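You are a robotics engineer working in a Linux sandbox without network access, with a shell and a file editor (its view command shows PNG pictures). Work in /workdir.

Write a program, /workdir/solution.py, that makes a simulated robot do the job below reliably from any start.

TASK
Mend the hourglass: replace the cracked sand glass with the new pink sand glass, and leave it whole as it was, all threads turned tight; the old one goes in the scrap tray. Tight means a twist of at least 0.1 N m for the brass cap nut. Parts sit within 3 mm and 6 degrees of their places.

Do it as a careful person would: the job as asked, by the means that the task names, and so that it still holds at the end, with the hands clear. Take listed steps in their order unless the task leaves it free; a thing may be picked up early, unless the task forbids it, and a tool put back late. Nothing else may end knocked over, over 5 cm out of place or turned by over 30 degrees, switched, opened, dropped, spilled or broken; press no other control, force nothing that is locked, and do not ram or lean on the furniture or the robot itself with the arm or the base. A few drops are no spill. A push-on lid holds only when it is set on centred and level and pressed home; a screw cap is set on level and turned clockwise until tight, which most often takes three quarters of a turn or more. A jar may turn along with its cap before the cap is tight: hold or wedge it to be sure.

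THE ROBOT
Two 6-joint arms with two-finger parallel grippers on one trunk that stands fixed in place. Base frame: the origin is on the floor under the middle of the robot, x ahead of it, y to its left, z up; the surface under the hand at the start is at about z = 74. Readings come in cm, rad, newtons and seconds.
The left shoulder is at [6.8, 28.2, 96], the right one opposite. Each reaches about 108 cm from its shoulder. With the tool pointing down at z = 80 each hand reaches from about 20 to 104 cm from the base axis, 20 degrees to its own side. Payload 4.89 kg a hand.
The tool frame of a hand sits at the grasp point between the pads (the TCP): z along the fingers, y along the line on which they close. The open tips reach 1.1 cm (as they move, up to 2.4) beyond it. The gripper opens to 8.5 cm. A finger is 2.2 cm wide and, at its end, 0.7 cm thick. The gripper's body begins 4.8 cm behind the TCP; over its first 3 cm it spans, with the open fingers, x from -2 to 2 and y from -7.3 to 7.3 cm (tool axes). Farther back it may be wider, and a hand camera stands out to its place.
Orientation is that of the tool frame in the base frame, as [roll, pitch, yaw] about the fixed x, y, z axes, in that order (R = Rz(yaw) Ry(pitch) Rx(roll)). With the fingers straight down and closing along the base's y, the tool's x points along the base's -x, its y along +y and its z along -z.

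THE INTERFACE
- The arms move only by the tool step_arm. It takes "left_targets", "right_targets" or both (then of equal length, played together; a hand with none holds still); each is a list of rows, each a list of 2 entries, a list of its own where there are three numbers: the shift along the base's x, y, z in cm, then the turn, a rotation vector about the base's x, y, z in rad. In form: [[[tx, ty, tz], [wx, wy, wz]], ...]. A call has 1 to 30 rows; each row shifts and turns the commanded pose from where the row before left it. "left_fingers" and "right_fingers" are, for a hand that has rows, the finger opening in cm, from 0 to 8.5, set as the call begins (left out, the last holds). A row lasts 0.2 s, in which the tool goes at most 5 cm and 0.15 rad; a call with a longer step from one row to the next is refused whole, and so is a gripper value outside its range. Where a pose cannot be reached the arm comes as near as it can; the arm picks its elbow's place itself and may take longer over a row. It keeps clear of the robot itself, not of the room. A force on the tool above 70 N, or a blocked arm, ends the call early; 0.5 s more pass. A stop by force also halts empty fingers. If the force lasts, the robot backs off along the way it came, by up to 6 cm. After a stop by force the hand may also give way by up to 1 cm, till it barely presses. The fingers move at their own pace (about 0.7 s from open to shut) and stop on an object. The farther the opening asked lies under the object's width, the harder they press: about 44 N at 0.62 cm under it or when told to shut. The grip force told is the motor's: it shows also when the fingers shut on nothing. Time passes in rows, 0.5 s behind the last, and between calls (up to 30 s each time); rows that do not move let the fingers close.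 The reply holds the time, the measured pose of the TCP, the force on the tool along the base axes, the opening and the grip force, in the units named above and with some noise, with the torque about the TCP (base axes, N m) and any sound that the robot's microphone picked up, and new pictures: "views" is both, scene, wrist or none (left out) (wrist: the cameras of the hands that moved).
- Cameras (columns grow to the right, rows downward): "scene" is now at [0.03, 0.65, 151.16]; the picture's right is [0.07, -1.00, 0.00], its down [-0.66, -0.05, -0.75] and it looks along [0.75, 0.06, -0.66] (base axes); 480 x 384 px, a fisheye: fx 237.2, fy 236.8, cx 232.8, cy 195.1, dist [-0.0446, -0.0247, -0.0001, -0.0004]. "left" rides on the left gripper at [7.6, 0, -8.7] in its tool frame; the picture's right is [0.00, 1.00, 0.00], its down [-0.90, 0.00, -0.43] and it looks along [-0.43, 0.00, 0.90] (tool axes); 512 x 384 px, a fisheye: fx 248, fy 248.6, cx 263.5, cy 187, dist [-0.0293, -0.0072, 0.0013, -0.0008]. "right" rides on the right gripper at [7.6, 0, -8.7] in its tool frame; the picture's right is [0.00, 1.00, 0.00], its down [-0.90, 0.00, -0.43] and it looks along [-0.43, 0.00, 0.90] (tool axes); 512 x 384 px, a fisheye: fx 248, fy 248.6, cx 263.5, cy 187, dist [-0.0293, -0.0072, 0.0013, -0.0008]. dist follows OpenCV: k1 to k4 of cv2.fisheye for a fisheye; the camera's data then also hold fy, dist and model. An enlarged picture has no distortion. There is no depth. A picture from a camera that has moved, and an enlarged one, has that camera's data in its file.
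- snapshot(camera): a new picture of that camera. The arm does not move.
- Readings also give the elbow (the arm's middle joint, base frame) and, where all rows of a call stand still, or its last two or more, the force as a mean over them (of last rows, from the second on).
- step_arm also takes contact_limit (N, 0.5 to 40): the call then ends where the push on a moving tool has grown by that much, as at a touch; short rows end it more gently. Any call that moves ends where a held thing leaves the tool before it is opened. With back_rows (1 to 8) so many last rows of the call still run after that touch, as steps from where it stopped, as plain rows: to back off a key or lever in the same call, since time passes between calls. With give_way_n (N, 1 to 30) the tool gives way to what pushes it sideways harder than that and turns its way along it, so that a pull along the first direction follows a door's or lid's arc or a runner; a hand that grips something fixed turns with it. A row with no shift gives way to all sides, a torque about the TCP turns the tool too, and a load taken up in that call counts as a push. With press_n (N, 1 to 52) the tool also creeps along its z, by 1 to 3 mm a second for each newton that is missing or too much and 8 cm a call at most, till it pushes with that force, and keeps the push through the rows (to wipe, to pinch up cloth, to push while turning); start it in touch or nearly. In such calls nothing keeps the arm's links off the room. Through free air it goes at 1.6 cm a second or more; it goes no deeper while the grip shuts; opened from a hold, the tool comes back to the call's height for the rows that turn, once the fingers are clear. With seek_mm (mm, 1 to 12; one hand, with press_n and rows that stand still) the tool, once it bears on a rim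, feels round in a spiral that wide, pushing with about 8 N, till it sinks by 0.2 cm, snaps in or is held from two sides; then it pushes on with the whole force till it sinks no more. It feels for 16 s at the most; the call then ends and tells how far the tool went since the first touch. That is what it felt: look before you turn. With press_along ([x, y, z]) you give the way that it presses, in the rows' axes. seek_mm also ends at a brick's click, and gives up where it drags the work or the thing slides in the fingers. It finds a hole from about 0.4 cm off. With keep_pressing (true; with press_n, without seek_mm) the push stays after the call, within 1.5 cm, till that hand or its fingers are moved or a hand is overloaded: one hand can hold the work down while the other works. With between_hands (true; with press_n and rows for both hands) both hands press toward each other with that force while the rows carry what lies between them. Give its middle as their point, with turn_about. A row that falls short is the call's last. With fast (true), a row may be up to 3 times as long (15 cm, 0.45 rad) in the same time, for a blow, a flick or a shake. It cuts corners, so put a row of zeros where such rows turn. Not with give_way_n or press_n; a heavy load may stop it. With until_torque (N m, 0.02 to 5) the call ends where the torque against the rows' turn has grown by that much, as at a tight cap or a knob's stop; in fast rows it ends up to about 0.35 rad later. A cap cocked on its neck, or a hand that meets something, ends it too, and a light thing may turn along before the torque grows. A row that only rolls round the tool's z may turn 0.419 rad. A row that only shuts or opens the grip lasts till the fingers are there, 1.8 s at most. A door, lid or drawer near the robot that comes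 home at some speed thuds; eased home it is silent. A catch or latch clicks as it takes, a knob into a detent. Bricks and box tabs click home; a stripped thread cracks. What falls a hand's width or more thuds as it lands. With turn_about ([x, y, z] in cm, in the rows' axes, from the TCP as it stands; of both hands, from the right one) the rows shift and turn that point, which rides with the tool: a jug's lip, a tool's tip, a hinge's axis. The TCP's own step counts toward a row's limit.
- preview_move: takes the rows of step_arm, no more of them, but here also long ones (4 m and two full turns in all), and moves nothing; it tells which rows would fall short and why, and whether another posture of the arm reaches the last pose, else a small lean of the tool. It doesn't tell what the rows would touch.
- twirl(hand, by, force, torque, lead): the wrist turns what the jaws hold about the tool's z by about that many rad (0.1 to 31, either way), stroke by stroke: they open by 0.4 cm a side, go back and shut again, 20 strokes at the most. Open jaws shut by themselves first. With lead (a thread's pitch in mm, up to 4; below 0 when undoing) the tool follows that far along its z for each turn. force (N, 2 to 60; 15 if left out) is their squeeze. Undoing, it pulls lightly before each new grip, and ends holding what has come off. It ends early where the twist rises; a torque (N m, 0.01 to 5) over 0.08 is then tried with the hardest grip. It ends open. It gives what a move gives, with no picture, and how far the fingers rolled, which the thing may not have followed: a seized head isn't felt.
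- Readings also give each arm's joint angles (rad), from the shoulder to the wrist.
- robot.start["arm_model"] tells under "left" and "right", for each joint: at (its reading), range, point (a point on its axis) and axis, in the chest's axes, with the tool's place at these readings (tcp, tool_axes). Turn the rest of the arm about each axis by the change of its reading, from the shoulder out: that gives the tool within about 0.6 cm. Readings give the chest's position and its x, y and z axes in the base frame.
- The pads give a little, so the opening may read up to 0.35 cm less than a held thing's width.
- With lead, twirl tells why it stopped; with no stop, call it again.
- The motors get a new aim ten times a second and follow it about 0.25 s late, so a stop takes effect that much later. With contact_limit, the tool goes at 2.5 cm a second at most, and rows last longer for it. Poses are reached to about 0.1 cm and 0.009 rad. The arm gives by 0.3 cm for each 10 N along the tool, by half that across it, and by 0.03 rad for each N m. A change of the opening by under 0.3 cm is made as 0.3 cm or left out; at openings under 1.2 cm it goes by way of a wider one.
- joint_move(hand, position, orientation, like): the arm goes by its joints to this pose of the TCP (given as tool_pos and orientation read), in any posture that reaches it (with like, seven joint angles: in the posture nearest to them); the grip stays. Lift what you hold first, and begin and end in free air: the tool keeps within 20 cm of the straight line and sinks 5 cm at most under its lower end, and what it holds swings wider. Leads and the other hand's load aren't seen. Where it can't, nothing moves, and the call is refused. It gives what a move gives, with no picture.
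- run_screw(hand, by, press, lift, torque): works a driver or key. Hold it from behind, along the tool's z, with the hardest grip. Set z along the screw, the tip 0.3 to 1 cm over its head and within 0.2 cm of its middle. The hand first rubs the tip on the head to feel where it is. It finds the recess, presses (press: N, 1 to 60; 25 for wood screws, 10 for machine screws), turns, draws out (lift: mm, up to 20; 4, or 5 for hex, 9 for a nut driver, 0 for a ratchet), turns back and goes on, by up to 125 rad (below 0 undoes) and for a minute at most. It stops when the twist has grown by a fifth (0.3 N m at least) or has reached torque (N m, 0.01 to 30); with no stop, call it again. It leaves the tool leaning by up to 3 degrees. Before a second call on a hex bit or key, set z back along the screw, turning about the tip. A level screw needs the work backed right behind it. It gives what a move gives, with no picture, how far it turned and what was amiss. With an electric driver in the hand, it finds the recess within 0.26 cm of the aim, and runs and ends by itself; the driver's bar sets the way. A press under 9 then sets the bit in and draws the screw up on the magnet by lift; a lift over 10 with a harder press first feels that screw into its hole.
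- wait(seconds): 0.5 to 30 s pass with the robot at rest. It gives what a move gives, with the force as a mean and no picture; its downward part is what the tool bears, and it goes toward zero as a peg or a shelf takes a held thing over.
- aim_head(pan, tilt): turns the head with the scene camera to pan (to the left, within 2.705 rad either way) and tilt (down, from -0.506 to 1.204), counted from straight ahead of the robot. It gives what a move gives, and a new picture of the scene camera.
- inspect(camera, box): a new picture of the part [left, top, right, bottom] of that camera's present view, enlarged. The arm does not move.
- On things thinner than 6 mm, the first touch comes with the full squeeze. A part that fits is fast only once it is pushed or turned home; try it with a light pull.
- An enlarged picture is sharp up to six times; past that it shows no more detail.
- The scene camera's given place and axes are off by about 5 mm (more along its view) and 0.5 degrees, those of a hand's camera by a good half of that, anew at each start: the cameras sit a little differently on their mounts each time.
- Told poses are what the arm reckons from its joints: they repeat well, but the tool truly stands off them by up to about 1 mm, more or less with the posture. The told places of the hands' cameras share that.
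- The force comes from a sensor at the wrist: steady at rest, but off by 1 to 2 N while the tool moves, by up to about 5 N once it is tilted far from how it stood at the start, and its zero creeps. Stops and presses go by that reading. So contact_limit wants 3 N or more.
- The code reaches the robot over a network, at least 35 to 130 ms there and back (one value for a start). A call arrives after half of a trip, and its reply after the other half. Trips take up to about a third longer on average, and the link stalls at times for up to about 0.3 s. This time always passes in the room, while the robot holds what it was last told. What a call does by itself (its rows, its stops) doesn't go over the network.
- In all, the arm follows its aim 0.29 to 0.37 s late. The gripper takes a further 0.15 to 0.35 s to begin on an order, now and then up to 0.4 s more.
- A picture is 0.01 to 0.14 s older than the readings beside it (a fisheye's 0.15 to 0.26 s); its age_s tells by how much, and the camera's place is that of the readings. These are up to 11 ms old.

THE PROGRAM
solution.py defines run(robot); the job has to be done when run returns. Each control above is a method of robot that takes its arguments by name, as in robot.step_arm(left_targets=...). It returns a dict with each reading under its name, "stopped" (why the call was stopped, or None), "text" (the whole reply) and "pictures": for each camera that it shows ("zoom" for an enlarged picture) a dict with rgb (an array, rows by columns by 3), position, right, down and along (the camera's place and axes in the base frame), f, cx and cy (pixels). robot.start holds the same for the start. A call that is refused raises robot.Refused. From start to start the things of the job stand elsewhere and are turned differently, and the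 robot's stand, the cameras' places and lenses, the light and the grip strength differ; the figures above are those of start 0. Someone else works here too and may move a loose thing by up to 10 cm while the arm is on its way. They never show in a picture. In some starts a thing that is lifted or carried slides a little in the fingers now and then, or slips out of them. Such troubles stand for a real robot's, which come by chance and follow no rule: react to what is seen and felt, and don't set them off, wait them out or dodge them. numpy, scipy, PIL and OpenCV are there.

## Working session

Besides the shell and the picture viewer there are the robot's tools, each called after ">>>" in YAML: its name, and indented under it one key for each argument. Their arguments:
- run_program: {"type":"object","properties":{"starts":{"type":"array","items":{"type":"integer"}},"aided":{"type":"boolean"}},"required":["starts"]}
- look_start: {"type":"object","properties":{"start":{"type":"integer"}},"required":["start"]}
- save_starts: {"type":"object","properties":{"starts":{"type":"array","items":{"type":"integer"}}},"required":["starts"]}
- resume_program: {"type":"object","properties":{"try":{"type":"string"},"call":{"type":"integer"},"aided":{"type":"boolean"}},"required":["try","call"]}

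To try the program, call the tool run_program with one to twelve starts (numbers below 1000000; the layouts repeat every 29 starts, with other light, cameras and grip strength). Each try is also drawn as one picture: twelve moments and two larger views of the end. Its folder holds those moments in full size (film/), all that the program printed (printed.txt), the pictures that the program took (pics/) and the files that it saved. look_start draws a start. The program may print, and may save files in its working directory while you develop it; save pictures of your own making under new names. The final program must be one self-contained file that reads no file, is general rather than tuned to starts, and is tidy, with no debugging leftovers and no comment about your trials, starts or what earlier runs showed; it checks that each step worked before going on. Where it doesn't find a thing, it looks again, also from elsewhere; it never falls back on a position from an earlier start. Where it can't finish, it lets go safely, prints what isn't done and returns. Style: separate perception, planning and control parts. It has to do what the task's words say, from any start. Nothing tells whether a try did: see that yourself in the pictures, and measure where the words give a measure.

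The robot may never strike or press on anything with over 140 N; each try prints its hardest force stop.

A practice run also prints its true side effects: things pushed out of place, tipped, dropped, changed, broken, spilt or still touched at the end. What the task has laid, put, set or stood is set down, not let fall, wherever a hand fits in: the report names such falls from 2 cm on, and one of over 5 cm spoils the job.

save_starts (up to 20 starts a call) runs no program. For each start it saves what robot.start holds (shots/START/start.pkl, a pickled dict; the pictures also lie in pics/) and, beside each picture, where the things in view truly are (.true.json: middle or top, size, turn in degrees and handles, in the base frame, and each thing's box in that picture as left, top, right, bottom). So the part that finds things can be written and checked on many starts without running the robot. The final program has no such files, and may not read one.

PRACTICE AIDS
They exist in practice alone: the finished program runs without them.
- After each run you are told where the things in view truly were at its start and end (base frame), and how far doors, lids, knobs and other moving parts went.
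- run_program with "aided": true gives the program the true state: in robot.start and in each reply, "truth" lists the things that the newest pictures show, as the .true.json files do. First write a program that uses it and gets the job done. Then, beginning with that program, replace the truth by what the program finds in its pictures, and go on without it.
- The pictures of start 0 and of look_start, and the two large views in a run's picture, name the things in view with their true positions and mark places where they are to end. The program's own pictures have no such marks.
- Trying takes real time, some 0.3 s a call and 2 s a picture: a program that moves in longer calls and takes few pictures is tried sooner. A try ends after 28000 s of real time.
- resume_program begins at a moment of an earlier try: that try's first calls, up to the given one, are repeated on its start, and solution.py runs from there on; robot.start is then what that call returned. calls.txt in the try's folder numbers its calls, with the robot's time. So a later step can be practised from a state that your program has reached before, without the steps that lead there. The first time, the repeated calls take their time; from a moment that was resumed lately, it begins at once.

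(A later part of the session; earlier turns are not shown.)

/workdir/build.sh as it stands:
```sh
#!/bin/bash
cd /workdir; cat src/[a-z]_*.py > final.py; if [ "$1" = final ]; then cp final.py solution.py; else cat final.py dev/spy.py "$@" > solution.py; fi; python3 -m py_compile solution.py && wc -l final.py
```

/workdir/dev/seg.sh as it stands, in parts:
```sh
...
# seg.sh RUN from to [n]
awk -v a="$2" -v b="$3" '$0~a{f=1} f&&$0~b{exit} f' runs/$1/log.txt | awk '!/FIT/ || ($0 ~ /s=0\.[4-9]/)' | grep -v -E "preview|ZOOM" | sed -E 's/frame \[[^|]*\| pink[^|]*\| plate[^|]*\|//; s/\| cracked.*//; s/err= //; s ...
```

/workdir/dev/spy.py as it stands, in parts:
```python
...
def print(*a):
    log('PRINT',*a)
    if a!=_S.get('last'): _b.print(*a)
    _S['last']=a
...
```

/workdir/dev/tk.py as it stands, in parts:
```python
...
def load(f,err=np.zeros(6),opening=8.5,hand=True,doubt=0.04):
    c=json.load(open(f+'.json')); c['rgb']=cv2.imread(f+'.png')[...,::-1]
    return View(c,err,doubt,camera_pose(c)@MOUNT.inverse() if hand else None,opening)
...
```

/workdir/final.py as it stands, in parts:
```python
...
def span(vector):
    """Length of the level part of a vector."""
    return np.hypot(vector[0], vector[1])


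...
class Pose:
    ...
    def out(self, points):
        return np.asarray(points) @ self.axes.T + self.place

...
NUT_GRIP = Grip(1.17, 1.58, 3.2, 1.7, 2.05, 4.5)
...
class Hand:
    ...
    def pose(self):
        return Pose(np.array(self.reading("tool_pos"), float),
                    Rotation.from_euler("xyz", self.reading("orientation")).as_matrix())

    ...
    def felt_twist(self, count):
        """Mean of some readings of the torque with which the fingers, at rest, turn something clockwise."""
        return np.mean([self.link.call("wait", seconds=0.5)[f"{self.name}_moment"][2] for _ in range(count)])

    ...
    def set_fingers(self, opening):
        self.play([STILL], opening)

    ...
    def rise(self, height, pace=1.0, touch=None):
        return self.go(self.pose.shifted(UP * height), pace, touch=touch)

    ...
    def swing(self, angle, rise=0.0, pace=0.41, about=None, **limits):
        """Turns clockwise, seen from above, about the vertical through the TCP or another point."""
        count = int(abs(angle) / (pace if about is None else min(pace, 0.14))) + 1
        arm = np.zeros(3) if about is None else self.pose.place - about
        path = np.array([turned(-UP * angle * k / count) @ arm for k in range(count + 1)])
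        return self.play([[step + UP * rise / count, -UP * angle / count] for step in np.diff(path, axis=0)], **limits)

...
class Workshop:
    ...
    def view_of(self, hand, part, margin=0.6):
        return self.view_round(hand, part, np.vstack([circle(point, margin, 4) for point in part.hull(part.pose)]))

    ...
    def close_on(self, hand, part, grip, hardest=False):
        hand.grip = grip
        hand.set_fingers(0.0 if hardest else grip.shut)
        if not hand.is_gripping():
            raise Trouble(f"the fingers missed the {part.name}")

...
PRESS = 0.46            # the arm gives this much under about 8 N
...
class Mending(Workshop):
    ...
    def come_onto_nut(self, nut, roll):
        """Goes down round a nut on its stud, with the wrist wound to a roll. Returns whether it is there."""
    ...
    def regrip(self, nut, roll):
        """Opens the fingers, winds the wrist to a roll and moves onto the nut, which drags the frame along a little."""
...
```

View /workdir/runs/052_start138/film.png

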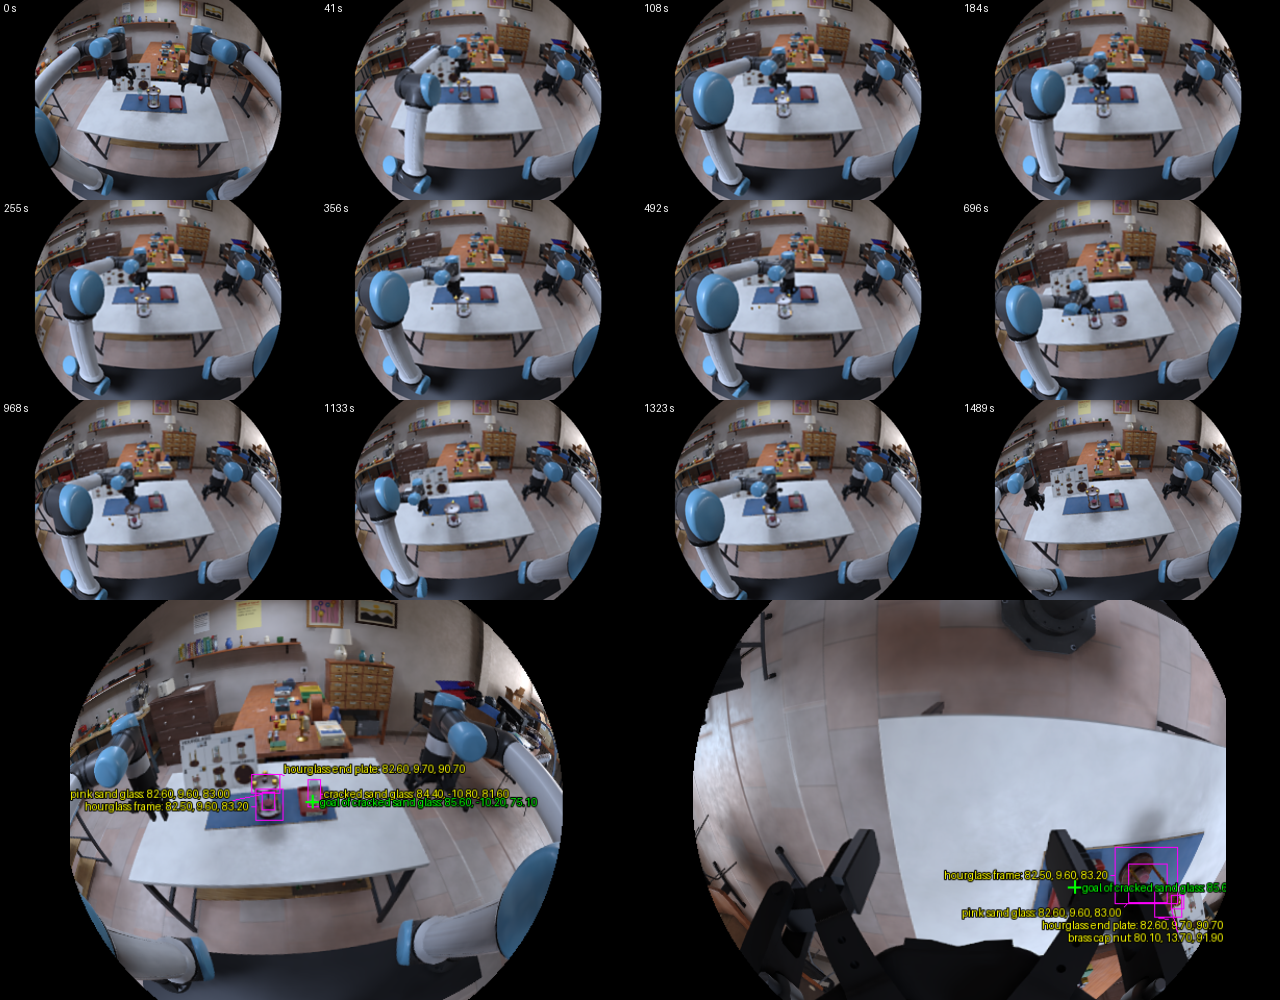

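```bash
cd /workdir; ls runs/052_start128 runs/052_start128/film; head -c 1500 runs/052_start128/calls.txt; echo; grep -n "until_torque" runs/052_start128/calls.txt | tail -12 | cut -c1-300; cat runs/052_start128/printed.txt; cat dev/pm.py
```

```text
runs/052_start128:
calls.txt
film
film.png
pics
printed.txt
solution.py

runs/052_start128/film:
00_0s.png
01_43s.png
02_104s.png
03_175s.png
04_246s.png
05_346s.png
06_528s.png
07_722s.png
08_989s.png
09_1156s.png
10_1354s.png
11_1508s.png
1 1.9 s step_arm
2 3.6 s step_arm
3 4.7 s aim_head
4 5.7 s wait
5 5.8 s inspect
6 13.1 s preview_move
7 16.4 s step_arm
8 23.3 s step_arm
9 26.0 s step_arm
10 30.0 s step_arm
11 31.5 s step_arm
12 31.5 s preview_move
13 33.2 s step_arm
14 36.3 s step_arm
15 36.3 s preview_move
16 36.4 s preview_move
17 39.9 s step_arm
18 40.9 s wait
19 41.0 s inspect
20 42.9 s step_arm
21 44.0 s wait
22 44.0 s inspect
23 46.9 s step_arm
24 48.0 s wait
25 48.0 s inspect
26 49.9 s step_arm
27 51.0 s wait
28 51.0 s inspect
29 51.1 s preview_move
30 52.4 s step_arm
31 53.4 s wait
32 53.5 s inspect
33 83.5 s preview_move
34 83.5 s preview_move
35 85.4 s step_arm
36 86.5 s wait
37 86.5 s inspect
38 86.8 s preview_move
39 87.9 s step_arm
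40 90.4 s step_arm
41 91.7 s step_arm
42 92.9 s step_arm
43 94.0 s wait
44 94.0 s inspect
45 94.6 s preview_move
46 95.4 s step_arm
47 103.7 s step_arm
48 104.5 s step_arm
49 105.6 s wait
50 105.6 s inspect
51 107.0 s step_arm
52 109.7 s step_arm
53 111.3 s step_arm
54 113.2 s step_arm
55 114.3 s wait
56 114.3 s inspect
57 115.5 s step_arm
58 118.4 s step_arm
59 118.4 s preview_move
60 121.5 s step_arm
61 122.5 s step_arm
62 123.6 s wait
63 123.6 s inspect
64 125.8 s step_arm
65 126.9 s wait
66 126.9 s inspect
67 129.8 s step_arm
68 130.8 s wait
69 130.9 s inspect
70 132.8 s step_arm
71 133.9 s wait
72 133.9 s inspect
73 135.4 s step_arm
74 136.4 s wait
75 136.5 s inspect
76 166.5 s preview_move
77 168.0 s step_arm
78 169.5 s step_arm
79 170.6 s wait
80 170.6 s insp
Trouble in 'put the end plate on': the fingers missed the end plate.
The hourglass is mended.
import glob,sys,cv2,numpy as np
run=sys.argv[1]; ks=[int(x) for x in sys.argv[2:]]
fs={int(f.split('/')[-1].split('_')[0]):f for f in glob.glob(f'/workdir/runs/{run}/pics/*_zoom.png')}
if ks[0]<0: ks=sorted(fs)[ks[0]:]
ims=[]
for k in ks:
    im=cv2.resize(cv2.imread(fs[k]),(400,400)); cv2.putText(im,str(k),(5,20),0,0.7,(0,255,0),2); ims.append(im)
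while len(ims)%3: ims.append(ims[0]*0)
cv2.imwrite('/tmp/a.png',np.vstack([np.hstack(ims[i:i+3]) for i in range(0,len(ims),3)]))
```

```bash
cd /workdir && cat > /tmp/lp.py <<'E'
import glob,json,sys,numpy as np
run=sys.argv[1]
fs={int(f.split('/')[-1].split('_')[0]):f for f in glob.glob(f'/workdir/runs/{run}/pics/*_zoom.json')}
ks=sorted(fs); print(run,len(ks),list(json.load(open(fs[ks[1]])).keys()))
for i,k in enumerate(ks):
    if 0.42*len(ks)<i<0.62*len(ks):
        c=json.load(open(fs[k])); print(k,np.round(c['position'],1).tolist(),end=' | ')
print()
E
for r in 128 130 133; do python3 /tmp/lp.py 052_start$r; done
```

```text
052_start128 141 ['position', 'right', 'down', 'along', 'f', 'cx', 'cy', 'age_s']
365 [56.0, -5.0, 106.6] | 368 [51.1, -8.4, 112.6] | 374 [56.6, -6.3, 106.6] | 384 [56.6, -6.4, 105.0] | 390 [55.5, -24.6, 88.3] | 397 [55.6, -24.8, 92.5] | 403 [56.6, -6.3, 106.6] | 407 [52.3, -1.8, 108.4] | 416 [61.1, -11.9, 109.1] | 422 [67.2, -25.7, 104.9] | 428 [75.1, -24.9, 93.6] | 434 [75.0, -24.9, 99.4] | 440 [-0.1, -2.1, 151.4] | 447 [77.8, 15.8, 98.7] | 454 [78.1, 15.0, 92.5] | 459 [55.1, 4.8, 109.2] | 460 [55.1, 4.8, 109.2] | 471 [56.4, 2.8, 106.6] | 475 [51.9, -1.9, 108.4] | 482 [55.8, -24.8, 92.5] | 492 [55.4, -22.8, 92.6] | 497 [47.4, -27.6, 118.6] | 498 [47.4, -27.6, 118.6] | 505 [49.2, -28.2, 92.7] | 513 [49.2, -28.1, 88.7] | 519 [61.9, 0.1, 105.2] | 522 [55.6, -4.5, 105.2] | 533 [56.7, -6.2, 106.6] | 
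052_start130 141 ['position', 'right', 'down', 'along', 'f', 'cx', 'cy', 'age_s']
355 [58.3, 3.2, 106.6] | 358 [53.7, -0.6, 112.6] | 365 [59.1, 2.1, 106.6] | 373 [59.1, 2.0, 105.0] | 379 [58.1, -16.4, 88.2] | 385 [58.0, -16.4, 92.5] | 392 [59.1, 2.1, 106.6] | 396 [54.3, 6.9, 108.4] | 406 [61.1, -2.6, 109.1] | 412 [68.6, -16.8, 104.8] | 418 [75.7, -14.3, 93.5] | 424 [75.5, -14.5, 99.3] | 430 [0.0, -1.0, 151.2] | 437 [78.2, 25.8, 98.6] | 444 [78.0, 25.5, 92.6] | 449 [58.7, 14.9, 109.3] | 450 [58.7, 14.9, 109.3] | 461 [58.5, 10.9, 106.6] | 464 [54.4, 7.0, 108.3] | 471 [58.1, -16.2, 92.6] | 481 [57.6, -14.4, 92.6] | 486 [50.1, -20.2, 118.6] | 487 [50.1, -20.2, 118.6] | 494 [59.5, -22.1, 92.6] | 501 [59.4, -22.0, 88.6] | 507 [63.9, 9.8, 105.2] | 511 [57.5, 4.8, 105.2] | 521 [59.1, 2.1, 106.6] | 
052_start133 143 ['position', 'right', 'down', 'along', 'f', 'cx', 'cy', 'age_s']
362 [56.6, -2.0, 112.6] | 369 [62.1, 0.5, 106.7] | 377 [61.9, 0.5, 105.0] | 384 [60.8, -18.1, 88.3] | 391 [60.8, -18.1, 92.6] | 398 [62.1, 0.4, 106.6] | 404 [57.5, 5.0, 108.4] | 413 [63.8, -4.2, 109.1] | 420 [71.5, -17.6, 104.8] | 426 [77.6, -14.8, 93.4] | 432 [77.6, -14.7, 99.2] | 438 [0.1, -1.0, 151.3] | 445 [83.4, 24.6, 98.7] | 450 [82.0, 24.9, 98.8] | 457 [81.9, 25.0, 92.7] | 462 [62.0, 13.4, 109.4] | 463 [62.0, 13.4, 109.4] | 477 [61.3, 9.2, 106.6] | 480 [57.4, 5.2, 108.5] | 487 [61.0, -18.2, 92.5] | 499 [60.4, -16.4, 92.6] | 503 [52.6, -21.7, 118.5] | 504 [52.6, -21.7, 118.5] | 511 [60.8, -14.8, 92.6] | 519 [60.9, -14.9, 88.8] | 524 [70.1, 3.6, 105.3] | 528 [63.7, -1.2, 105.3] | 539 [62.0, 0.5, 106.6] | 
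```

```bash
cd /workdir && python3 dev/pm.py 052_start128 482 492 505 && cp /tmp/a.png /tmp/a1.png && python3 dev/pm.py 052_start130 471 481 494 && cp /tmp/a.png /tmp/a2.png && python3 dev/pm.py 052_start133 487 499 511 && python3 -c "
import cv2,numpy as np
cv2.imwrite('/tmp/a.png',np.vstack([cv2.imread(f) for f in ('/tmp/a1.png','/tmp/a2.png','/tmp/a.png')]))"
```

```text
(no output)
```

View /tmp/a.png

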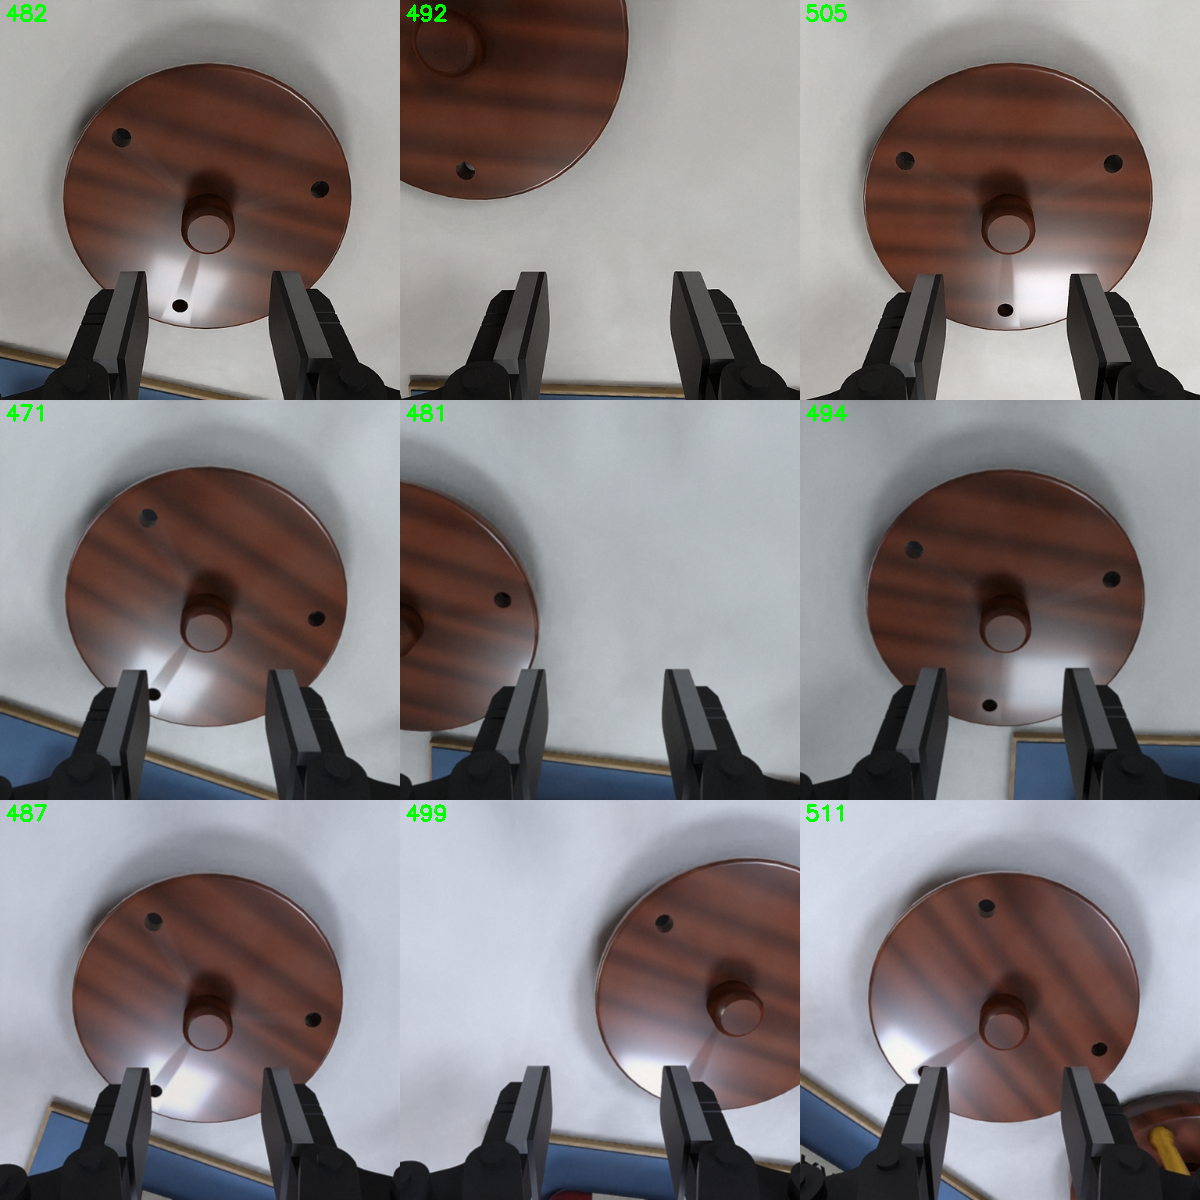

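```bash
cd /workdir && cp solution.py final_052.py && ./build.sh && cmp final.py final_052.py && echo same
```

```text
1878 final.py
same
```

>>> run_program:
  starts: [140,141,142,143,144,145,146,147,148,149,150,151]
  aided: true

```text
start 140: the program ran to its end; ended at 1549 s after 925 calls; force stops 0; side effects: none; picture: runs/053_start140/film.png
truly, at the start (base frame, cm): hourglass frame middle [80.5, 1.0, 83.2], turned -90.0 degrees; pink sand glass middle [86.5, 14.0, 81.2], turned -90.0 degrees; hourglass end plate middle [80.5, 1.0, 90.7], turned -90.0 degrees; brass cap nut middle [85.2, 1.0, 91.9], turned -90.0 degrees; brass cap nut middle [78.2, 5.0, 91.9], turned -90.0 degrees; brass cap nut middle [78.1, -3.1, 91.9], turned -90.0 degrees; cracked sand glass middle [80.5, 1.0, 83.0], turned -90.0 degrees; scrap tray top [83.5, -19.0, 75.1], turned -90.0 degrees; scrap tray middle [83.5, -19.0, 76.2], turned -90.0 degrees
truly, at the end (base frame, cm): hourglass frame middle [80.3, 0.8, 83.2], turned -90.0 degrees; pink sand glass middle [80.2, 0.9, 83.0], turned -134.0 degrees; hourglass end plate middle [80.3, 0.9, 90.7], turned -90.0 degrees; brass cap nut middle [85.0, 0.8, 91.9], turned -147.0 degrees; brass cap nut middle [77.9, 4.9, 91.9], turned 168.0 degrees; brass cap nut middle [77.9, -3.2, 91.9], turned 163.0 degrees; cracked sand glass middle [81.8, -19.7, 81.6], turned -134.0 degrees; scrap tray top [83.5, -19.0, 75.1], turned -90.0 degrees
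Trouble in 'take nut 1 off': the cap nut has left the fingers.
The hourglass is mended.

start 141: the program ran to its end; ended at 1457 s after 837 calls; force stops 0; side effects: none; picture: runs/053_start141/film.png
truly, at the start (base frame, cm): hourglass frame middle [81.7, 6.1, 83.2], turned -89.0 degrees; pink sand glass middle [87.6, 19.2, 81.2], turned -89.0 degrees; hourglass end plate middle [81.7, 6.1, 90.7], turned -89.0 degrees; brass cap nut middle [86.4, 6.2, 91.9], turned -89.0 degrees; brass cap nut middle [79.3, 10.2, 91.9], turned -89.0 degrees; cracked sand glass middle [81.7, 6.1, 83.0], turned -89.0 degrees; scrap tray top [85.0, -13.8, 75.1], turned -89.0 degrees
truly, at the end (base frame, cm): hourglass frame middle [81.8, 6.2, 83.2], turned -91.0 degrees; pink sand glass middle [81.8, 6.3, 83.0], turned -135.0 degrees; hourglass end plate middle [81.9, 6.3, 90.7], turned -91.0 degrees; brass cap nut middle [86.5, 6.2, 91.9], turned 151.0 degrees; brass cap nut middle [79.5, 10.3, 91.9], turned 151.0 degrees; brass cap nut middle [79.4, 2.2, 91.9], turned 157.0 degrees; cracked sand glass middle [83.5, -14.6, 81.6], turned -131.0 degrees; scrap tray top [85.0, -13.8, 75.1], turned -89.0 degrees
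The hourglass is mended.

start 142: the program ran to its end; ended at 1472 s after 864 calls; force stops 0; side effects: none; picture: runs/053_start142/film.png
truly, at the start (base frame, cm): hourglass frame middle [86.9, 15.2, 83.2], turned -91.0 degrees; pink sand glass middle [93.2, 28.1, 81.2], turned -91.0 degrees; hourglass end plate middle [86.9, 15.2, 90.7], turned -91.0 degrees; brass cap nut middle [91.6, 15.1, 91.9], turned -91.0 degrees; brass cap nut middle [84.7, 19.3, 91.9], turned -91.0 degrees; cracked sand glass middle [86.9, 15.2, 83.0], turned -91.0 degrees; scrap tray top [89.5, -4.9, 75.1], turned -91.0 degrees
truly, at the end (base frame, cm): hourglass frame middle [87.1, 15.2, 83.2], turned -91.0 degrees; pink sand glass middle [87.1, 15.2, 83.0], turned -143.0 degrees; hourglass end plate middle [87.1, 15.2, 90.7], turned -91.0 degrees; brass cap nut middle [91.8, 15.1, 91.9], turned 146.0 degrees; brass cap nut middle [84.8, 19.3, 91.9], turned 131.0 degrees; brass cap nut middle [84.7, 11.2, 91.9], turned 158.0 degrees; cracked sand glass middle [87.9, -5.6, 81.6], turned -126.0 degrees; scrap tray top [89.5, -4.9, 75.1], turned -91.0 degrees
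The hourglass is mended.

start 143: the program ran to its end; ended at 1767 s after 992 calls; force stops 0; side effects: none; picture: runs/053_start143/film.png
truly, at the start (base frame, cm): hourglass frame middle [80.5, 6.0, 83.2], turned -90.0 degrees; pink sand glass middle [86.5, 19.0, 81.2], turned -90.0 degrees; hourglass end plate middle [80.5, 6.0, 90.7], turned -90.0 degrees; brass cap nut middle [85.2, 6.0, 91.9], turned -90.0 degrees; brass cap nut middle [78.2, 10.0, 91.9], turned -90.0 degrees; cracked sand glass middle [80.5, 6.0, 83.0], turned -90.0 degrees; scrap tray top [83.5, -14.0, 75.1], turned -90.0 degrees
truly, at the end (base frame, cm): hourglass frame middle [80.7, 5.8, 83.2], turned -89.0 degrees; pink sand glass middle [80.7, 5.8, 83.0], turned -134.0 degrees; hourglass end plate middle [80.7, 5.9, 90.7], turned -89.0 degrees; brass cap nut middle [85.4, 5.8, 91.9], turned 148.0 degrees; brass cap nut middle [78.3, 9.8, 91.9], turned 147.0 degrees; brass cap nut middle [78.4, 1.7, 91.9], turned -144.0 degrees; cracked sand glass middle [82.0, -14.8, 81.6], turned -130.0 degrees; scrap tray top [83.5, -14.0, 75.1], turned -90.0 degrees
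The hourglass is mended.

start 144: the program ran to its end; ended at 1475 s after 884 calls; force stops 0; side effects: none; picture: runs/053_start144/film.png
truly, at the start (base frame, cm): hourglass frame middle [81.6, -7.0, 83.2], turned -91.0 degrees; pink sand glass middle [88.0, 5.8, 81.2], turned -91.0 degrees; hourglass end plate middle [81.6, -7.0, 90.7], turned -91.0 degrees; brass cap nut middle [86.3, -7.2, 91.9], turned -91.0 degrees; brass cap nut middle [79.2, -11.1, 91.9], turned -91.0 degrees; cracked sand glass middle [81.6, -7.0, 83.0], turned -91.0 degrees; scrap tray top [84.2, -27.1, 75.1], turned -91.0 degrees
truly, at the end (base frame, cm): hourglass frame middle [81.7, -7.0, 83.2], turned -92.0 degrees; pink sand glass middle [81.7, -6.9, 83.0], turned -132.0 degrees; hourglass end plate middle [81.7, -6.9, 90.7], turned -92.0 degrees; brass cap nut middle [86.4, -7.1, 91.9], turned 161.0 degrees; brass cap nut middle [79.4, -2.9, 91.9], turned 157.0 degrees; brass cap nut middle [79.2, -11.0, 91.9], turned 173.0 degrees; cracked sand glass middle [82.7, -27.8, 81.6], turned -139.0 degrees; scrap tray top [84.2, -27.1, 75.1], turned -91.0 degrees
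The hourglass is mended.

start 145: the program ran to its end; ended at 1454 s after 826 calls; force stops 0; side effects: none; picture: runs/053_start145/film.png
truly, at the start (base frame, cm): hourglass frame middle [82.1, 6.4, 83.2], turned -92.0 degrees; pink sand glass middle [88.6, 19.1, 81.2], turned -92.0 degrees; hourglass end plate middle [82.1, 6.4, 90.7], turned -92.0 degrees; brass cap nut middle [86.8, 6.2, 91.9], turned -92.0 degrees; brass cap nut middle [79.9, 10.5, 91.9], turned -92.0 degrees; brass cap nut middle [79.7, 2.4, 91.9], turned -92.0 degrees; cracked sand glass middle [82.1, 6.4, 83.0], turned -92.0 degrees; scrap tray top [84.4, -13.7, 75.1], turned -92.0 degrees
truly, at the end (base frame, cm): hourglass frame middle [81.9, 6.3, 83.2], turned -93.0 degrees; pink sand glass middle [81.8, 6.3, 83.0], turned -140.0 degrees; hourglass end plate middle [81.9, 6.4, 90.7], turned -93.0 degrees; brass cap nut middle [86.6, 6.1, 91.9], turned 135.0 degrees; brass cap nut middle [79.7, 10.5, 91.9], turned 145.0 degrees; brass cap nut middle [79.3, 2.4, 91.9], turned 166.0 degrees; cracked sand glass middle [82.7, -14.2, 81.6], turned -140.0 degrees; scrap tray top [84.4, -13.7, 75.1], turned -92.0 degrees
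The hourglass is mended.

start 146: the program ran to its end; ended at 1411 s after 874 calls; force stops 0; side effects: none; picture: runs/053_start146/film.png
truly, at the start (base frame, cm): hourglass frame middle [86.6, 10.3, 83.2], turned -89.0 degrees; pink sand glass middle [92.3, 23.4, 81.2], turned -89.0 degrees; hourglass end plate middle [86.6, 10.3, 90.7], turned -89.0 degrees; brass cap nut middle [91.3, 10.4, 91.9], turned -89.0 degrees; brass cap nut middle [84.2, 14.3, 91.9], turned -89.0 degrees; brass cap nut middle [84.3, 6.2, 91.9], turned -89.0 degrees; cracked sand glass middle [86.6, 10.3, 83.0], turned -89.0 degrees; scrap tray top [90.0, -9.6, 75.1], turned -89.0 degrees; scrap tray middle [90.0, -9.6, 76.2], turned -89.0 degrees
truly, at the end (base frame, cm): hourglass frame middle [86.7, 10.4, 83.2], turned -89.0 degrees; pink sand glass middle [86.6, 10.4, 83.0], turned -135.0 degrees; hourglass end plate middle [86.6, 10.5, 90.7], turned -89.0 degrees; brass cap nut middle [91.4, 10.5, 91.9], turned 164.0 degrees; brass cap nut middle [84.3, 14.5, 91.9], turned 160.0 degrees; brass cap nut middle [84.4, 6.3, 91.9], turned 166.0 degrees; cracked sand glass middle [88.4, -10.4, 81.6], turned -128.0 degrees; scrap tray top [90.0, -9.6, 75.1], turned -89.0 degrees
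Trouble in 'take the end plate off': the end plate has left the fingers.
The hourglass is mended.

start 147: the program ran to its end; ended at 1574 s after 889 calls; force stops 0; side effects: none; picture: runs/053_start147/film.png
truly, at the start (base frame, cm): hourglass frame middle [82.4, -3.0, 83.2], turned -93.0 degrees; pink sand glass middle [89.0, 9.6, 81.2], turned -93.0 degrees; hourglass end plate middle [82.4, -3.0, 90.7], turned -93.0 degrees; brass cap nut middle [87.1, -3.3, 91.9], turned -93.0 degrees; brass cap nut middle [79.8, -7.0, 91.9], turned -93.0 degrees; cracked sand glass middle [82.4, -3.0, 83.0], turned -93.0 degrees; scrap tray top [84.3, -23.1, 75.1], turned -93.0 degrees
truly, at the end (base frame, cm): hourglass frame middle [82.5, -3.1, 83.2], turned -93.0 degrees; pink sand glass middle [82.4, -3.0, 83.0], turned -135.0 degrees; hourglass end plate middle [82.5, -3.0, 90.7], turned -93.0 degrees; brass cap nut middle [87.2, -3.3, 91.9], turned 154.0 degrees; brass cap nut middle [80.3, 1.1, 91.9], turned 167.0 degrees; brass cap nut middle [79.9, -7.0, 91.9], turned 175.0 degrees; cracked sand glass middle [82.7, -23.7, 81.6], turned -137.0 degrees; scrap tray top [84.3, -23.1, 75.1], turned -93.0 degrees
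Trouble in 'bring the hourglass near': the hourglass has left the fingers.
The hourglass is mended.

start 148: the program ran to its end; ended at 1552 s after 980 calls; force stops 0; side effects: none; picture: runs/053_start148/film.png
truly, at the start (base frame, cm): hourglass frame middle [86.8, 8.9, 83.2], turned -88.0 degrees; pink sand glass middle [92.5, 22.0, 81.2], turned -88.0 degrees; hourglass end plate middle [86.8, 8.9, 90.7], turned -88.0 degrees; brass cap nut middle [84.6, 4.7, 91.9], turned -88.0 degrees; cracked sand glass middle [86.8, 8.9, 83.0], turned -88.0 degrees; scrap tray top [90.4, -11.0, 75.1], turned -88.0 degrees
truly, at the end (base frame, cm): hourglass frame middle [86.9, 8.9, 83.2], turned -88.0 degrees; pink sand glass middle [87.0, 9.0, 83.0], turned -133.0 degrees; hourglass end plate middle [87.0, 8.9, 90.7], turned -87.0 degrees; brass cap nut middle [91.6, 9.1, 91.9], turned 153.0 degrees; brass cap nut middle [84.4, 12.8, 91.9], turned 174.0 degrees; brass cap nut middle [84.8, 4.7, 91.9], turned -157.0 degrees; cracked sand glass middle [88.9, -11.8, 81.6], turned -130.0 degrees; scrap tray top [90.4, -11.0, 75.1], turned -88.0 degrees
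The hourglass is mended.

start 149: the program ran to its end; ended at 1455 s after 896 calls; force stops 0; side effects: none; picture: runs/053_start149/film.png
truly, at the start (base frame, cm): hourglass frame middle [87.1, 6.9, 83.2], turned -91.0 degrees; pink sand glass middle [93.2, 19.9, 81.2], turned -91.0 degrees; hourglass end plate middle [87.1, 6.9, 90.7], turned -91.0 degrees; brass cap nut middle [91.8, 6.9, 91.9], turned -91.0 degrees; brass cap nut middle [84.8, 11.0, 91.9], turned -91.0 degrees; brass cap nut middle [84.7, 2.9, 91.9], turned -91.0 degrees; cracked sand glass middle [87.1, 6.9, 83.0], turned -91.0 degrees; scrap tray top [89.9, -13.1, 75.1], turned -91.0 degrees
truly, at the end (base frame, cm): hourglass frame middle [87.2, 6.9, 83.2], turned -91.0 degrees; pink sand glass middle [87.2, 7.0, 83.0], turned -137.0 degrees; hourglass end plate middle [87.2, 7.0, 90.7], turned -91.0 degrees; brass cap nut middle [91.9, 6.9, 91.9], turned 152.0 degrees; brass cap nut middle [84.9, 11.1, 91.9], turned 170.0 degrees; brass cap nut middle [84.8, 2.9, 91.9], turned 177.0 degrees; cracked sand glass middle [88.4, -13.7, 81.6], turned -131.0 degrees; scrap tray top [89.9, -13.1, 75.1], turned -91.0 degrees
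The hourglass is mended.

start 150: the program ran to its end; ended at 1563 s after 915 calls; force stops 0; side effects: none; picture: runs/053_start150/film.png
truly, at the start (base frame, cm): hourglass frame middle [81.5, 6.7, 83.2], turned -90.0 degrees; pink sand glass middle [87.4, 19.7, 81.2], turned -90.0 degrees; hourglass end plate middle [81.5, 6.7, 90.7], turned -90.0 degrees; brass cap nut middle [79.2, 2.6, 91.9], turned -90.0 degrees; cracked sand glass middle [81.5, 6.7, 83.0], turned -90.0 degrees; scrap tray top [84.6, -13.3, 75.1], turned -90.0 degrees
truly, at the end (base frame, cm): hourglass frame middle [81.3, 6.7, 83.2], turned -89.0 degrees; pink sand glass middle [81.3, 6.7, 83.0], turned -134.0 degrees; hourglass end plate middle [81.4, 6.8, 90.7], turned -89.0 degrees; brass cap nut middle [86.0, 6.8, 91.9], turned 168.0 degrees; brass cap nut middle [78.9, 10.7, 91.9], turned 155.0 degrees; brass cap nut middle [79.0, 2.6, 91.9], turned 167.0 degrees; cracked sand glass middle [83.0, -13.9, 81.6], turned -130.0 degrees; scrap tray top [84.6, -13.3, 75.1], turned -90.0 degrees
The hourglass is mended.

start 151: the program ran to its end; ended at 1381 s after 855 calls; force stops 0; side effects: none; picture: runs/053_start151/film.png
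truly, at the start (base frame, cm): hourglass frame middle [81.2, 9.7, 83.2], turned -89.0 degrees; pink sand glass middle [87.1, 22.8, 81.2], turned -89.0 degrees; hourglass end plate middle [81.2, 9.7, 90.7], turned -89.0 degrees; brass cap nut middle [85.9, 9.8, 91.9], turned -89.0 degrees; brass cap nut middle [78.9, 13.8, 91.9], turned -89.0 degrees; brass cap nut middle [78.9, 5.6, 91.9], turned -89.0 degrees; cracked sand glass middle [81.2, 9.7, 83.0], turned -89.0 degrees; scrap tray top [84.5, -10.2, 75.1], turned -89.0 degrees; scrap tray middle [84.5, -10.2, 76.2], turned -89.0 degrees
truly, at the end (base frame, cm): hourglass frame middle [81.4, 9.7, 83.2], turned -89.0 degrees; pink sand glass middle [81.4, 9.8, 83.0], turned -135.0 degrees; hourglass end plate middle [81.5, 9.8, 90.7], turned -89.0 degrees; brass cap nut middle [86.1, 9.8, 91.9], turned 150.0 degrees; brass cap nut middle [79.0, 13.8, 91.9], turned 164.0 degrees; brass cap nut middle [79.2, 5.6, 91.9], turned 176.0 degrees; cracked sand glass middle [83.0, -10.8, 81.6], turned -128.0 degrees; scrap tray top [84.5, -10.2, 75.1], turned -89.0 degrees
The hourglass is mended.
```

```bash
cd /workdir && cp final_052.py solution.py && for r in runs/053_*; do echo -n "$(basename $r) "; awk '/== STEP screw nut/{n=$5} /TWIST/{if($3>b[n])b[n]=$3; c[n]++} END{for(i=1;i<=3;i++) printf "nut%d %.3f (%d)  ", i,b[i],c[i]; print ""}' $r/log.txt; done; echo; for r in runs/053_*; do echo -n "$(basename $r) "; grep NUTHEIGHT $r/log.txt | awk '{printf "%.2f ", $2}'; echo; done; grep -B12 "TWIST" runs/053_start143/log.txt | grep -E "TWIST|twist_to.swing" | sed -E 's/tilt=\[[^]]*\]//; s/stopped in row/row/' | cut -c1-190 | tail -24
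```

```text
053_start140 nut1 0.220 (2)  nut2 0.220 (2)  nut3 0.220 (2)  
053_start141 nut1 0.220 (2)  nut2 0.220 (2)  nut3 0.220 (2)  
053_start142 nut1 0.220 (2)  nut2 0.220 (3)  nut3 0.220 (2)  
053_start143 nut1 0.200 (3)  nut2 0.160 (6)  nut3 0.180 (6)  
053_start144 nut1 0.220 (2)  nut2 0.220 (4)  nut3 0.220 (2)  
053_start145 nut1 0.220 (2)  nut2 0.220 (2)  nut3 0.220 (2)  
053_start146 nut1 0.220 (2)  nut2 0.220 (2)  nut3 0.220 (2)  
053_start147 nut1 0.220 (2)  nut2 0.220 (2)  nut3 0.220 (2)  
053_start148 nut1 0.180 (4)  nut2 0.200 (3)  nut3 0.180 (4)  
053_start149 nut1 0.220 (2)  nut2 0.220 (2)  nut3 0.220 (2)  
053_start150 nut1 0.200 (3)  nut2 0.200 (3)  nut3 0.200 (4)  
053_start151 nut1 0.200 (3)  nut2 0.220 (2)  nut3 0.220 (2)  

053_start140 -0.00 0.00 0.04 -0.00 0.03 0.03 0.02 
053_start141 0.03 0.03 0.01 -0.00 0.01 -0.02 
053_start142 -0.01 0.01 -0.01 0.02 0.01 0.00 
053_start143 0.02 0.03 0.01 0.01 -0.06 0.00 
053_start144 0.01 0.01 -0.01 -0.02 0.00 0.02 
053_start145 0.02 -0.01 -0.02 0.01 0.02 -0.01 
053_start146 0.03 -0.01 -0.03 0.02 -0.00 0.00 
053_start147 -0.01 0.01 -0.01 -0.04 0.01 0.00 
053_start148 0.00 0.01 -0.02 -0.03 0.01 -0.01 
053_start149 0.02 0.01 -0.00 0.01 0.04 0.03 
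053_start150 -0.02 0.04 -0.02 -0.04 0.00 -0.04 
053_start151 0.02 -0.00 -0.01 -0.02 -0.00 -0.02 
   TWIST 0.22 0.003333333333333334
[718] tt.twist_to.swing l t=1319.5 p=[66.13, 15.56, 92.86]  q6=0.934 F=[0.4, 0.8, 2.8] Mz=0.06 w=2.09 g=22.8  
   TWIST 0.2 0.006666666666666666
[735] tt.twist_to.swing l t=1346.2 p=[66.33, 15.57, 92.94]  q6=0.953 F=[-0.6, 3.2, 4.0] Mz=0.05 w=2.09 g=22.4  
   TWIST 0.18 0.04
[751] tt.twist_to.swing l t=1372.9 p=[66.62, 15.7, 92.87]  q6=0.934 F=[-0.3, 1.3, 4.5] Mz=0.07 w=2.09 g=22.4  
   TWIST 0.17 0.04666666666666667
[767] tt.twist_to.swing l t=1392.2 p=[66.85, 15.79, 93.03]  q6=1.41 F=[0.9, 0.2, 1.1] Mz=-0.09 w=2.09 g=22.5 STOP row 6 (left hand): the torque grew by the amount asked; the commanded pose i
[768] tt.twist_to.swing l t=1393.2 p=[66.85, 15.79, 93.03]  q6=1.391 F=[0.7, 0.1, 0.4] Mz=0.14 w=2.09 g=22.6  
   TWIST 0.16 0.16
[839] tt.twist_to.swing l t=1522.0 p=[60.82, 9.51, 93.46]  q6=0.942 F=[-0.4, 1.2, 7.1] Mz=-0.01 w=2.05 g=22.3  
   TWIST 0.08 0.0
[869] tt.twist_to.swing l t=1569.9 p=[60.87, 9.11, 93.39]  q6=0.944 F=[-3.0, 1.0, 9.7] Mz=-0.01 w=2.09 g=22.8  
   TWIST 0.08 0.013333333333333332
[908] tt.twist_to.swing l t=1632.6 p=[60.87, 8.64, 93.19]  q6=1.484 F=[0.5, 0.4, 1.7] Mz=-0.08 w=2.09 g=22.6 STOP row 3 (left hand): the torque grew by the amount asked; the commanded pose i
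[909] tt.twist_to.swing l t=1633.6 p=[60.87, 8.64, 93.19]  q6=1.461 F=[1.4, -0.4, 0.4] Mz=0.05 w=2.09 g=23.2  
   TWIST 0.08 0.08
[921] tt.twist_to.swing l t=1655.6 p=[60.93, 8.6, 92.9]  q6=0.901 F=[-2.4, 1.9, 3.9] Mz=0.04 w=2.09 g=22.9  
   TWIST 0.22 0.06
[937] tt.twist_to.swing l t=1684.2 p=[60.98, 8.51, 92.87]  q6=0.944 F=[0.9, -0.2, 3.0] Mz=0.07 w=2.09 g=22.9  
   TWIST 0.2 0.06
[955] tt.twist_to.swing l t=1704.0 p=[60.94, 8.38, 93.14]  q6=1.491 F=[-0.2, -0.3, 0.8] Mz=-0.16 w=2.09 g=22.6 STOP row 3 (left hand): the torque grew by the amount asked; the commanded pose
[956] tt.twist_to.swing l t=1705.0 p=[60.94, 8.38, 93.14]  q6=1.473 F=[0.7, -0.4, 0.4] Mz=0.17 w=2.09 g=22.5  
   TWIST 0.18 0.18
```

```bash
cd /workdir && cat dev/res.py; echo ----; cat dev/sc_common.py | head -30; grep STATE runs/053_start143/log.txt; ls dev
```

```text
# res.py RUN K scenario.py : solution.py = final + spy + restored state + scenario (defines scenario(job, steps))
import sys,pickle,base64,zlib,subprocess
run,k,scen=sys.argv[1],int(sys.argv[2]),sys.argv[3]
raw=open(f'runs/{run}/state_{k:02d}.pkl','rb').read(); d=pickle.loads(raw)
subprocess.run(['./build.sh'])
glue=f'''
import pickle as _pk,base64 as _b64,zlib as _z
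_D=_pk.loads(_z.decompress(_b64.b64decode({base64.b64encode(zlib.compress(raw))!r})))
def run(robot):
    d=_D; _S['resumed']=True; spy=_Spy(robot); now=robot.start
    lens=lambda l:{{k:(np.zeros(v,'u1') if k=='rgb' else v) for k,v in l.items()}}
    spy.start=dict(d['start'],pictures={{k:lens(v) for k,v in d['lenses'].items()}})
    j=Mending(spy); s=j.scene; j.link.readings.update(now); j.link.at_rest=False; j.head.lens=lens(d['head']); P=lambda p: p and Pose(*p)
    t=np.arange(-TABLE_RADIUS,TABLE_RADIUS,0.5); pts=TABLE_MIDDLE+np.stack([*np.meshgrid(t,t),np.zeros((len(t),)*2)],-1)
    s.table_level=d['level']; s.table=(pts.reshape(-1,3),d['bare']/4); s.tray=P(d['tray'])
    for p,(st,pose) in zip(_parts(j),d['parts']): p.pose=P(pose); s.note(p,{{'standing':'resting'}}.get(st,st))
    for h in (j.left,j.right): h.mount_error[:],h.calibrated=d['hands'][h.name]
    j.work_place,j.home,j.carrier,j.bad_spots=d['work'],P(d['home']),getattr(j,d['carrier']),d['bad']
    steps=j.steps(); steps=steps[[x[0] for x in steps].index(d['name']):]
    scenario(j,steps); log('END',_S['t'],_t.process_time())
'''
open('solution.py','a').write(glue+open(scen).read())
print(d['name'],'call',d['call'])
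----
def _drop(j,hand,part,at,v=(0,0,0)):
    j.fetch(hand,part); j.travel(hand,Pose(np.array(at,float),hand.pose.axes))
    try: hand.play([[np.array(v,float),np.zeros(3)]]*4,hand.grip.open+0.6)
    except Trouble as t: log('DROPPED',t)
    j.link.call('wait',seconds=2)
def _lay(j,hand,part,flip=False):
    "upright -> lying (flip: and on to upside down)"
    G=GRIPS[part.name]; g=replace(G.to_stand_up,lean=G.to_stand_up.lean+LYING)
    j.fetch(hand,part); place,yaw=j.turning_place(hand); j.set_down(hand,part.resting(place,np.eye(3)),pointing(yaw,hand.grip.lean))
    j.find(hand,part,lambda p:grasp(g,p,pointing(yaw,g.lean)).shifted(UP*g.stand_off),g.open)
    j.take(hand,part,g,grasp(g,part.pose,pointing(yaw,g.lean))); hand.rise(1.5); j.check_hold(hand)
    j.set_down(hand,part.resting(place,posed(LYING,yaw)),pointing(yaw,g.lean-LYING)); log('LAID')
    if flip:
        g=G.from_above; ax=pointing(yaw+g.side)
        j.find(hand,part,lambda p:grasp(g,p,ax).shifted(UP*g.stand_off),g.open); ax=pointing(bearing(part.pose.axes[:,2])+g.side)
        j.take(hand,part,g,grasp(g,part.pose,ax)); hand.rise(1.5); j.check_hold(hand)
        j.set_down(hand,part.resting(place,posed(LYING,yaw+np.pi)),turned(UP*(yaw+np.pi-bearing(part.pose.axes[:,2])))@hand.pose.axes)
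        g=replace(G.to_lay_down,lean=G.to_lay_down.lean-LYING); ax=pointing(yaw,g.lean)
        j.find(hand,part,lambda p:grasp(g,p,ax).shifted(way_out(ax)*g.stand_off),g.open); ax=pointing(bearing(-part.pose.axes[:,2]),g.lean)
        j.take(hand,part,g,grasp(g,part.pose,ax).shifted(UP*0.6)); hand.rise(1.5); j.check_hold(hand)
        j.set_down(hand,part.resting(place,posed(UPSIDE_DOWN)),pointing(yaw,g.lean+LYING)); log('FLIPPED')
def _forget(j,part):
    part.pose=Pose(part.place+[2,-3,8.]); j.scene.note(part,ASTRAY)
def _recover(j,hand,part,label):
    t=_S['t']; ok=j.attempt(label,j.fetch,hand,part)
    if ok: j.link.call('inspect',camera=hand.name,box=[200,150,330,280])
    T=[(x['name'][-6:],x['centre'],x.get('tilt')) for x in _S['truth'] if part.name.split()[0] in x['name'] and 'centre' in x and np.linalg.norm(np.array(x['centre'])-hand.pose.place)<12]
    print(label,ok,round(_S['t']-t),T); return ok
STATE 1 choose a place to work call 5
STATE 2 bring the hourglass near call 10
STATE 3 check the left camera call 51
STATE 4 take nut 1 off call 67
STATE 5 take nut 2 off call 148
STATE 6 take nut 3 off call 223
STATE 7 check the right camera call 301
STATE 8 take the end plate off call 321
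STATE 9 put the cracked glass in the tray call 346
STATE 10 put the pink glass in call 392
STATE 11 put the end plate on call 427
STATE 12 screw nut 1 tight call 460
STATE 13 screw nut 2 tight call 593
STATE 14 screw nut 3 tight call 774
STATE 15 put the hourglass back call 962
STATE 16 clear the hands call 991
around.sh
cal1.py
e1.py
e2.py
e3.py
e4.py
e5.py
e6.py
e7.py
e8.py
g1.py
g2.py
holds.py
lastpics.py
lg.sh
lib0.py
lib1.py
mont.py
n1.py
n2.py
ortho.py
p1.py
p2.py
p3.py
pm.py
res.py
sc1.py
sc2.py
sc3.py
sc4.py
sc5.py
sc6.py
sc7.py
sc8.py
sc_common.py
sec.sh
seg.sh
sh.sh
spy.py
st1.py
t1.py
t2.py
t3.py
t4.py
t5.py
t6.py
t7.py
tk.py
tp.py
tq.py
x1.py
x2.py
x3.py
x4.py
x5.py
```

```bash
cd /workdir && cat > dev/sc9.py <<'E'
def scenario(j,steps):
    h=j.left
    def yaw(nut):
        j.view_of(h,nut,3.0); T=_S['truth']
        n=min((x for x in T if 'nut' in x['name']),key=lambda x:span(np.array(x['centre'])-nut.pose.place)); p=[x for x in T if 'plate' in x['name']]
        return n['yaw']-(p[0]['yaw'] if p else 0)
    for k,nut in enumerate(j.scene.nuts):
        j.come_onto_nut(nut,0.0); j.regrip(nut,0.0); h.rise(PRESS/2); idle=h.felt_twist(3); y0=yaw(nut)
        j.close_on(h,nut,NUT_GRIP,hardest=True); h.rise(-PRESS); out=[]
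        for _ in range(14):
            h.swing(0.02); t=h.felt_twist(2)-idle; out.append(f'{t:.2f}')
            if t>0.105: break
        print('nut',k+1,'cw',*out,'turned',yaw(nut)-y0); out=[]
        for _ in range(14):
            h.swing(-0.025); out.append(f'{h.felt_twist(2)-idle:.2f}')
        print('   ccw',*out,'turned',yaw(nut)-y0)
        h.set_fingers(NUT_GRIP.open); h.rise(4.0)
E
python3 dev/res.py 053_start143 15 dev/sc9.py
```

```text
1878 final.py
put the hourglass back call 962
```

>>> resume_program:
  try: "053_start143"
  call: 962
  aided: true

```text
start 143: the program ran to its end; ended at 2087 s after 320 calls; force stops 0; side effects: none; picture: runs/054_start143/film.png
truly, at the start (base frame, cm): hourglass frame middle [80.5, 6.0, 83.2], turned -90.0 degrees; pink sand glass middle [86.5, 19.0, 81.2], turned -90.0 degrees; hourglass end plate middle [80.5, 6.0, 90.7], turned -90.0 degrees; brass cap nut middle [85.2, 6.0, 91.9], turned -90.0 degrees; brass cap nut middle [78.2, 10.0, 91.9], turned -90.0 degrees; cracked sand glass middle [80.5, 6.0, 83.0], turned -90.0 degrees; scrap tray top [83.5, -14.0, 75.1], turned -90.0 degrees
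truly, at the end (base frame, cm): hourglass frame middle [65.3, 10.1, 82.5], turned -128.0 degrees; pink sand glass middle [65.3, 10.1, 82.3], turned -172.0 degrees; hourglass end plate middle [65.3, 10.1, 90.0], turned -128.0 degrees; brass cap nut middle [69.0, 7.2, 91.2], turned 112.0 degrees; brass cap nut middle [65.9, 14.7, 91.2], turned 109.0 degrees; brass cap nut middle [60.9, 8.3, 91.2], turned 180.0 degrees; cracked sand glass middle [82.0, -14.8, 81.6], turned -130.0 degrees; scrap tray top [83.5, -14.0, 75.1], turned -90.0 degrees; blue work board middle [83.5, 6.0, 74.3], turned -90.0 degrees; scrap tray middle [83.5, -14.0, 76.2], turned -90.0 degrees
nut 1 cw 0.05 0.05 0.04 0.05 0.04 0.02 0.03 0.04 0.03 0.03 0.04 0.03 0.04 0.05 turned -1.0
   ccw -0.02 -0.04 -0.05 -0.06 -0.04 -0.03 -0.02 -0.02 -0.02 -0.02 -0.03 -0.02 -0.02 0.02 turned 3.0
nut 2 cw 0.05 0.06 0.06 0.05 0.05 0.06 0.04 0.06 0.05 0.05 0.04 0.03 0.06 0.07 turned -3.0
   ccw -0.01 -0.00 -0.04 -0.01 -0.02 -0.03 -0.04 -0.02 -0.02 -0.01 0.01 -0.02 -0.02 -0.02 turned 0.0
nut 3 cw 0.00 0.02 0.01 0.07 0.03 0.05 0.06 0.07 0.08 0.07 0.07 0.08 0.06 0.06 turned -3.0
   ccw 0.01 0.00 -0.00 0.00 -0.01 -0.01 -0.02 -0.02 -0.02 -0.03 -0.04 -0.03 -0.02 -0.02 turned 2.0
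```

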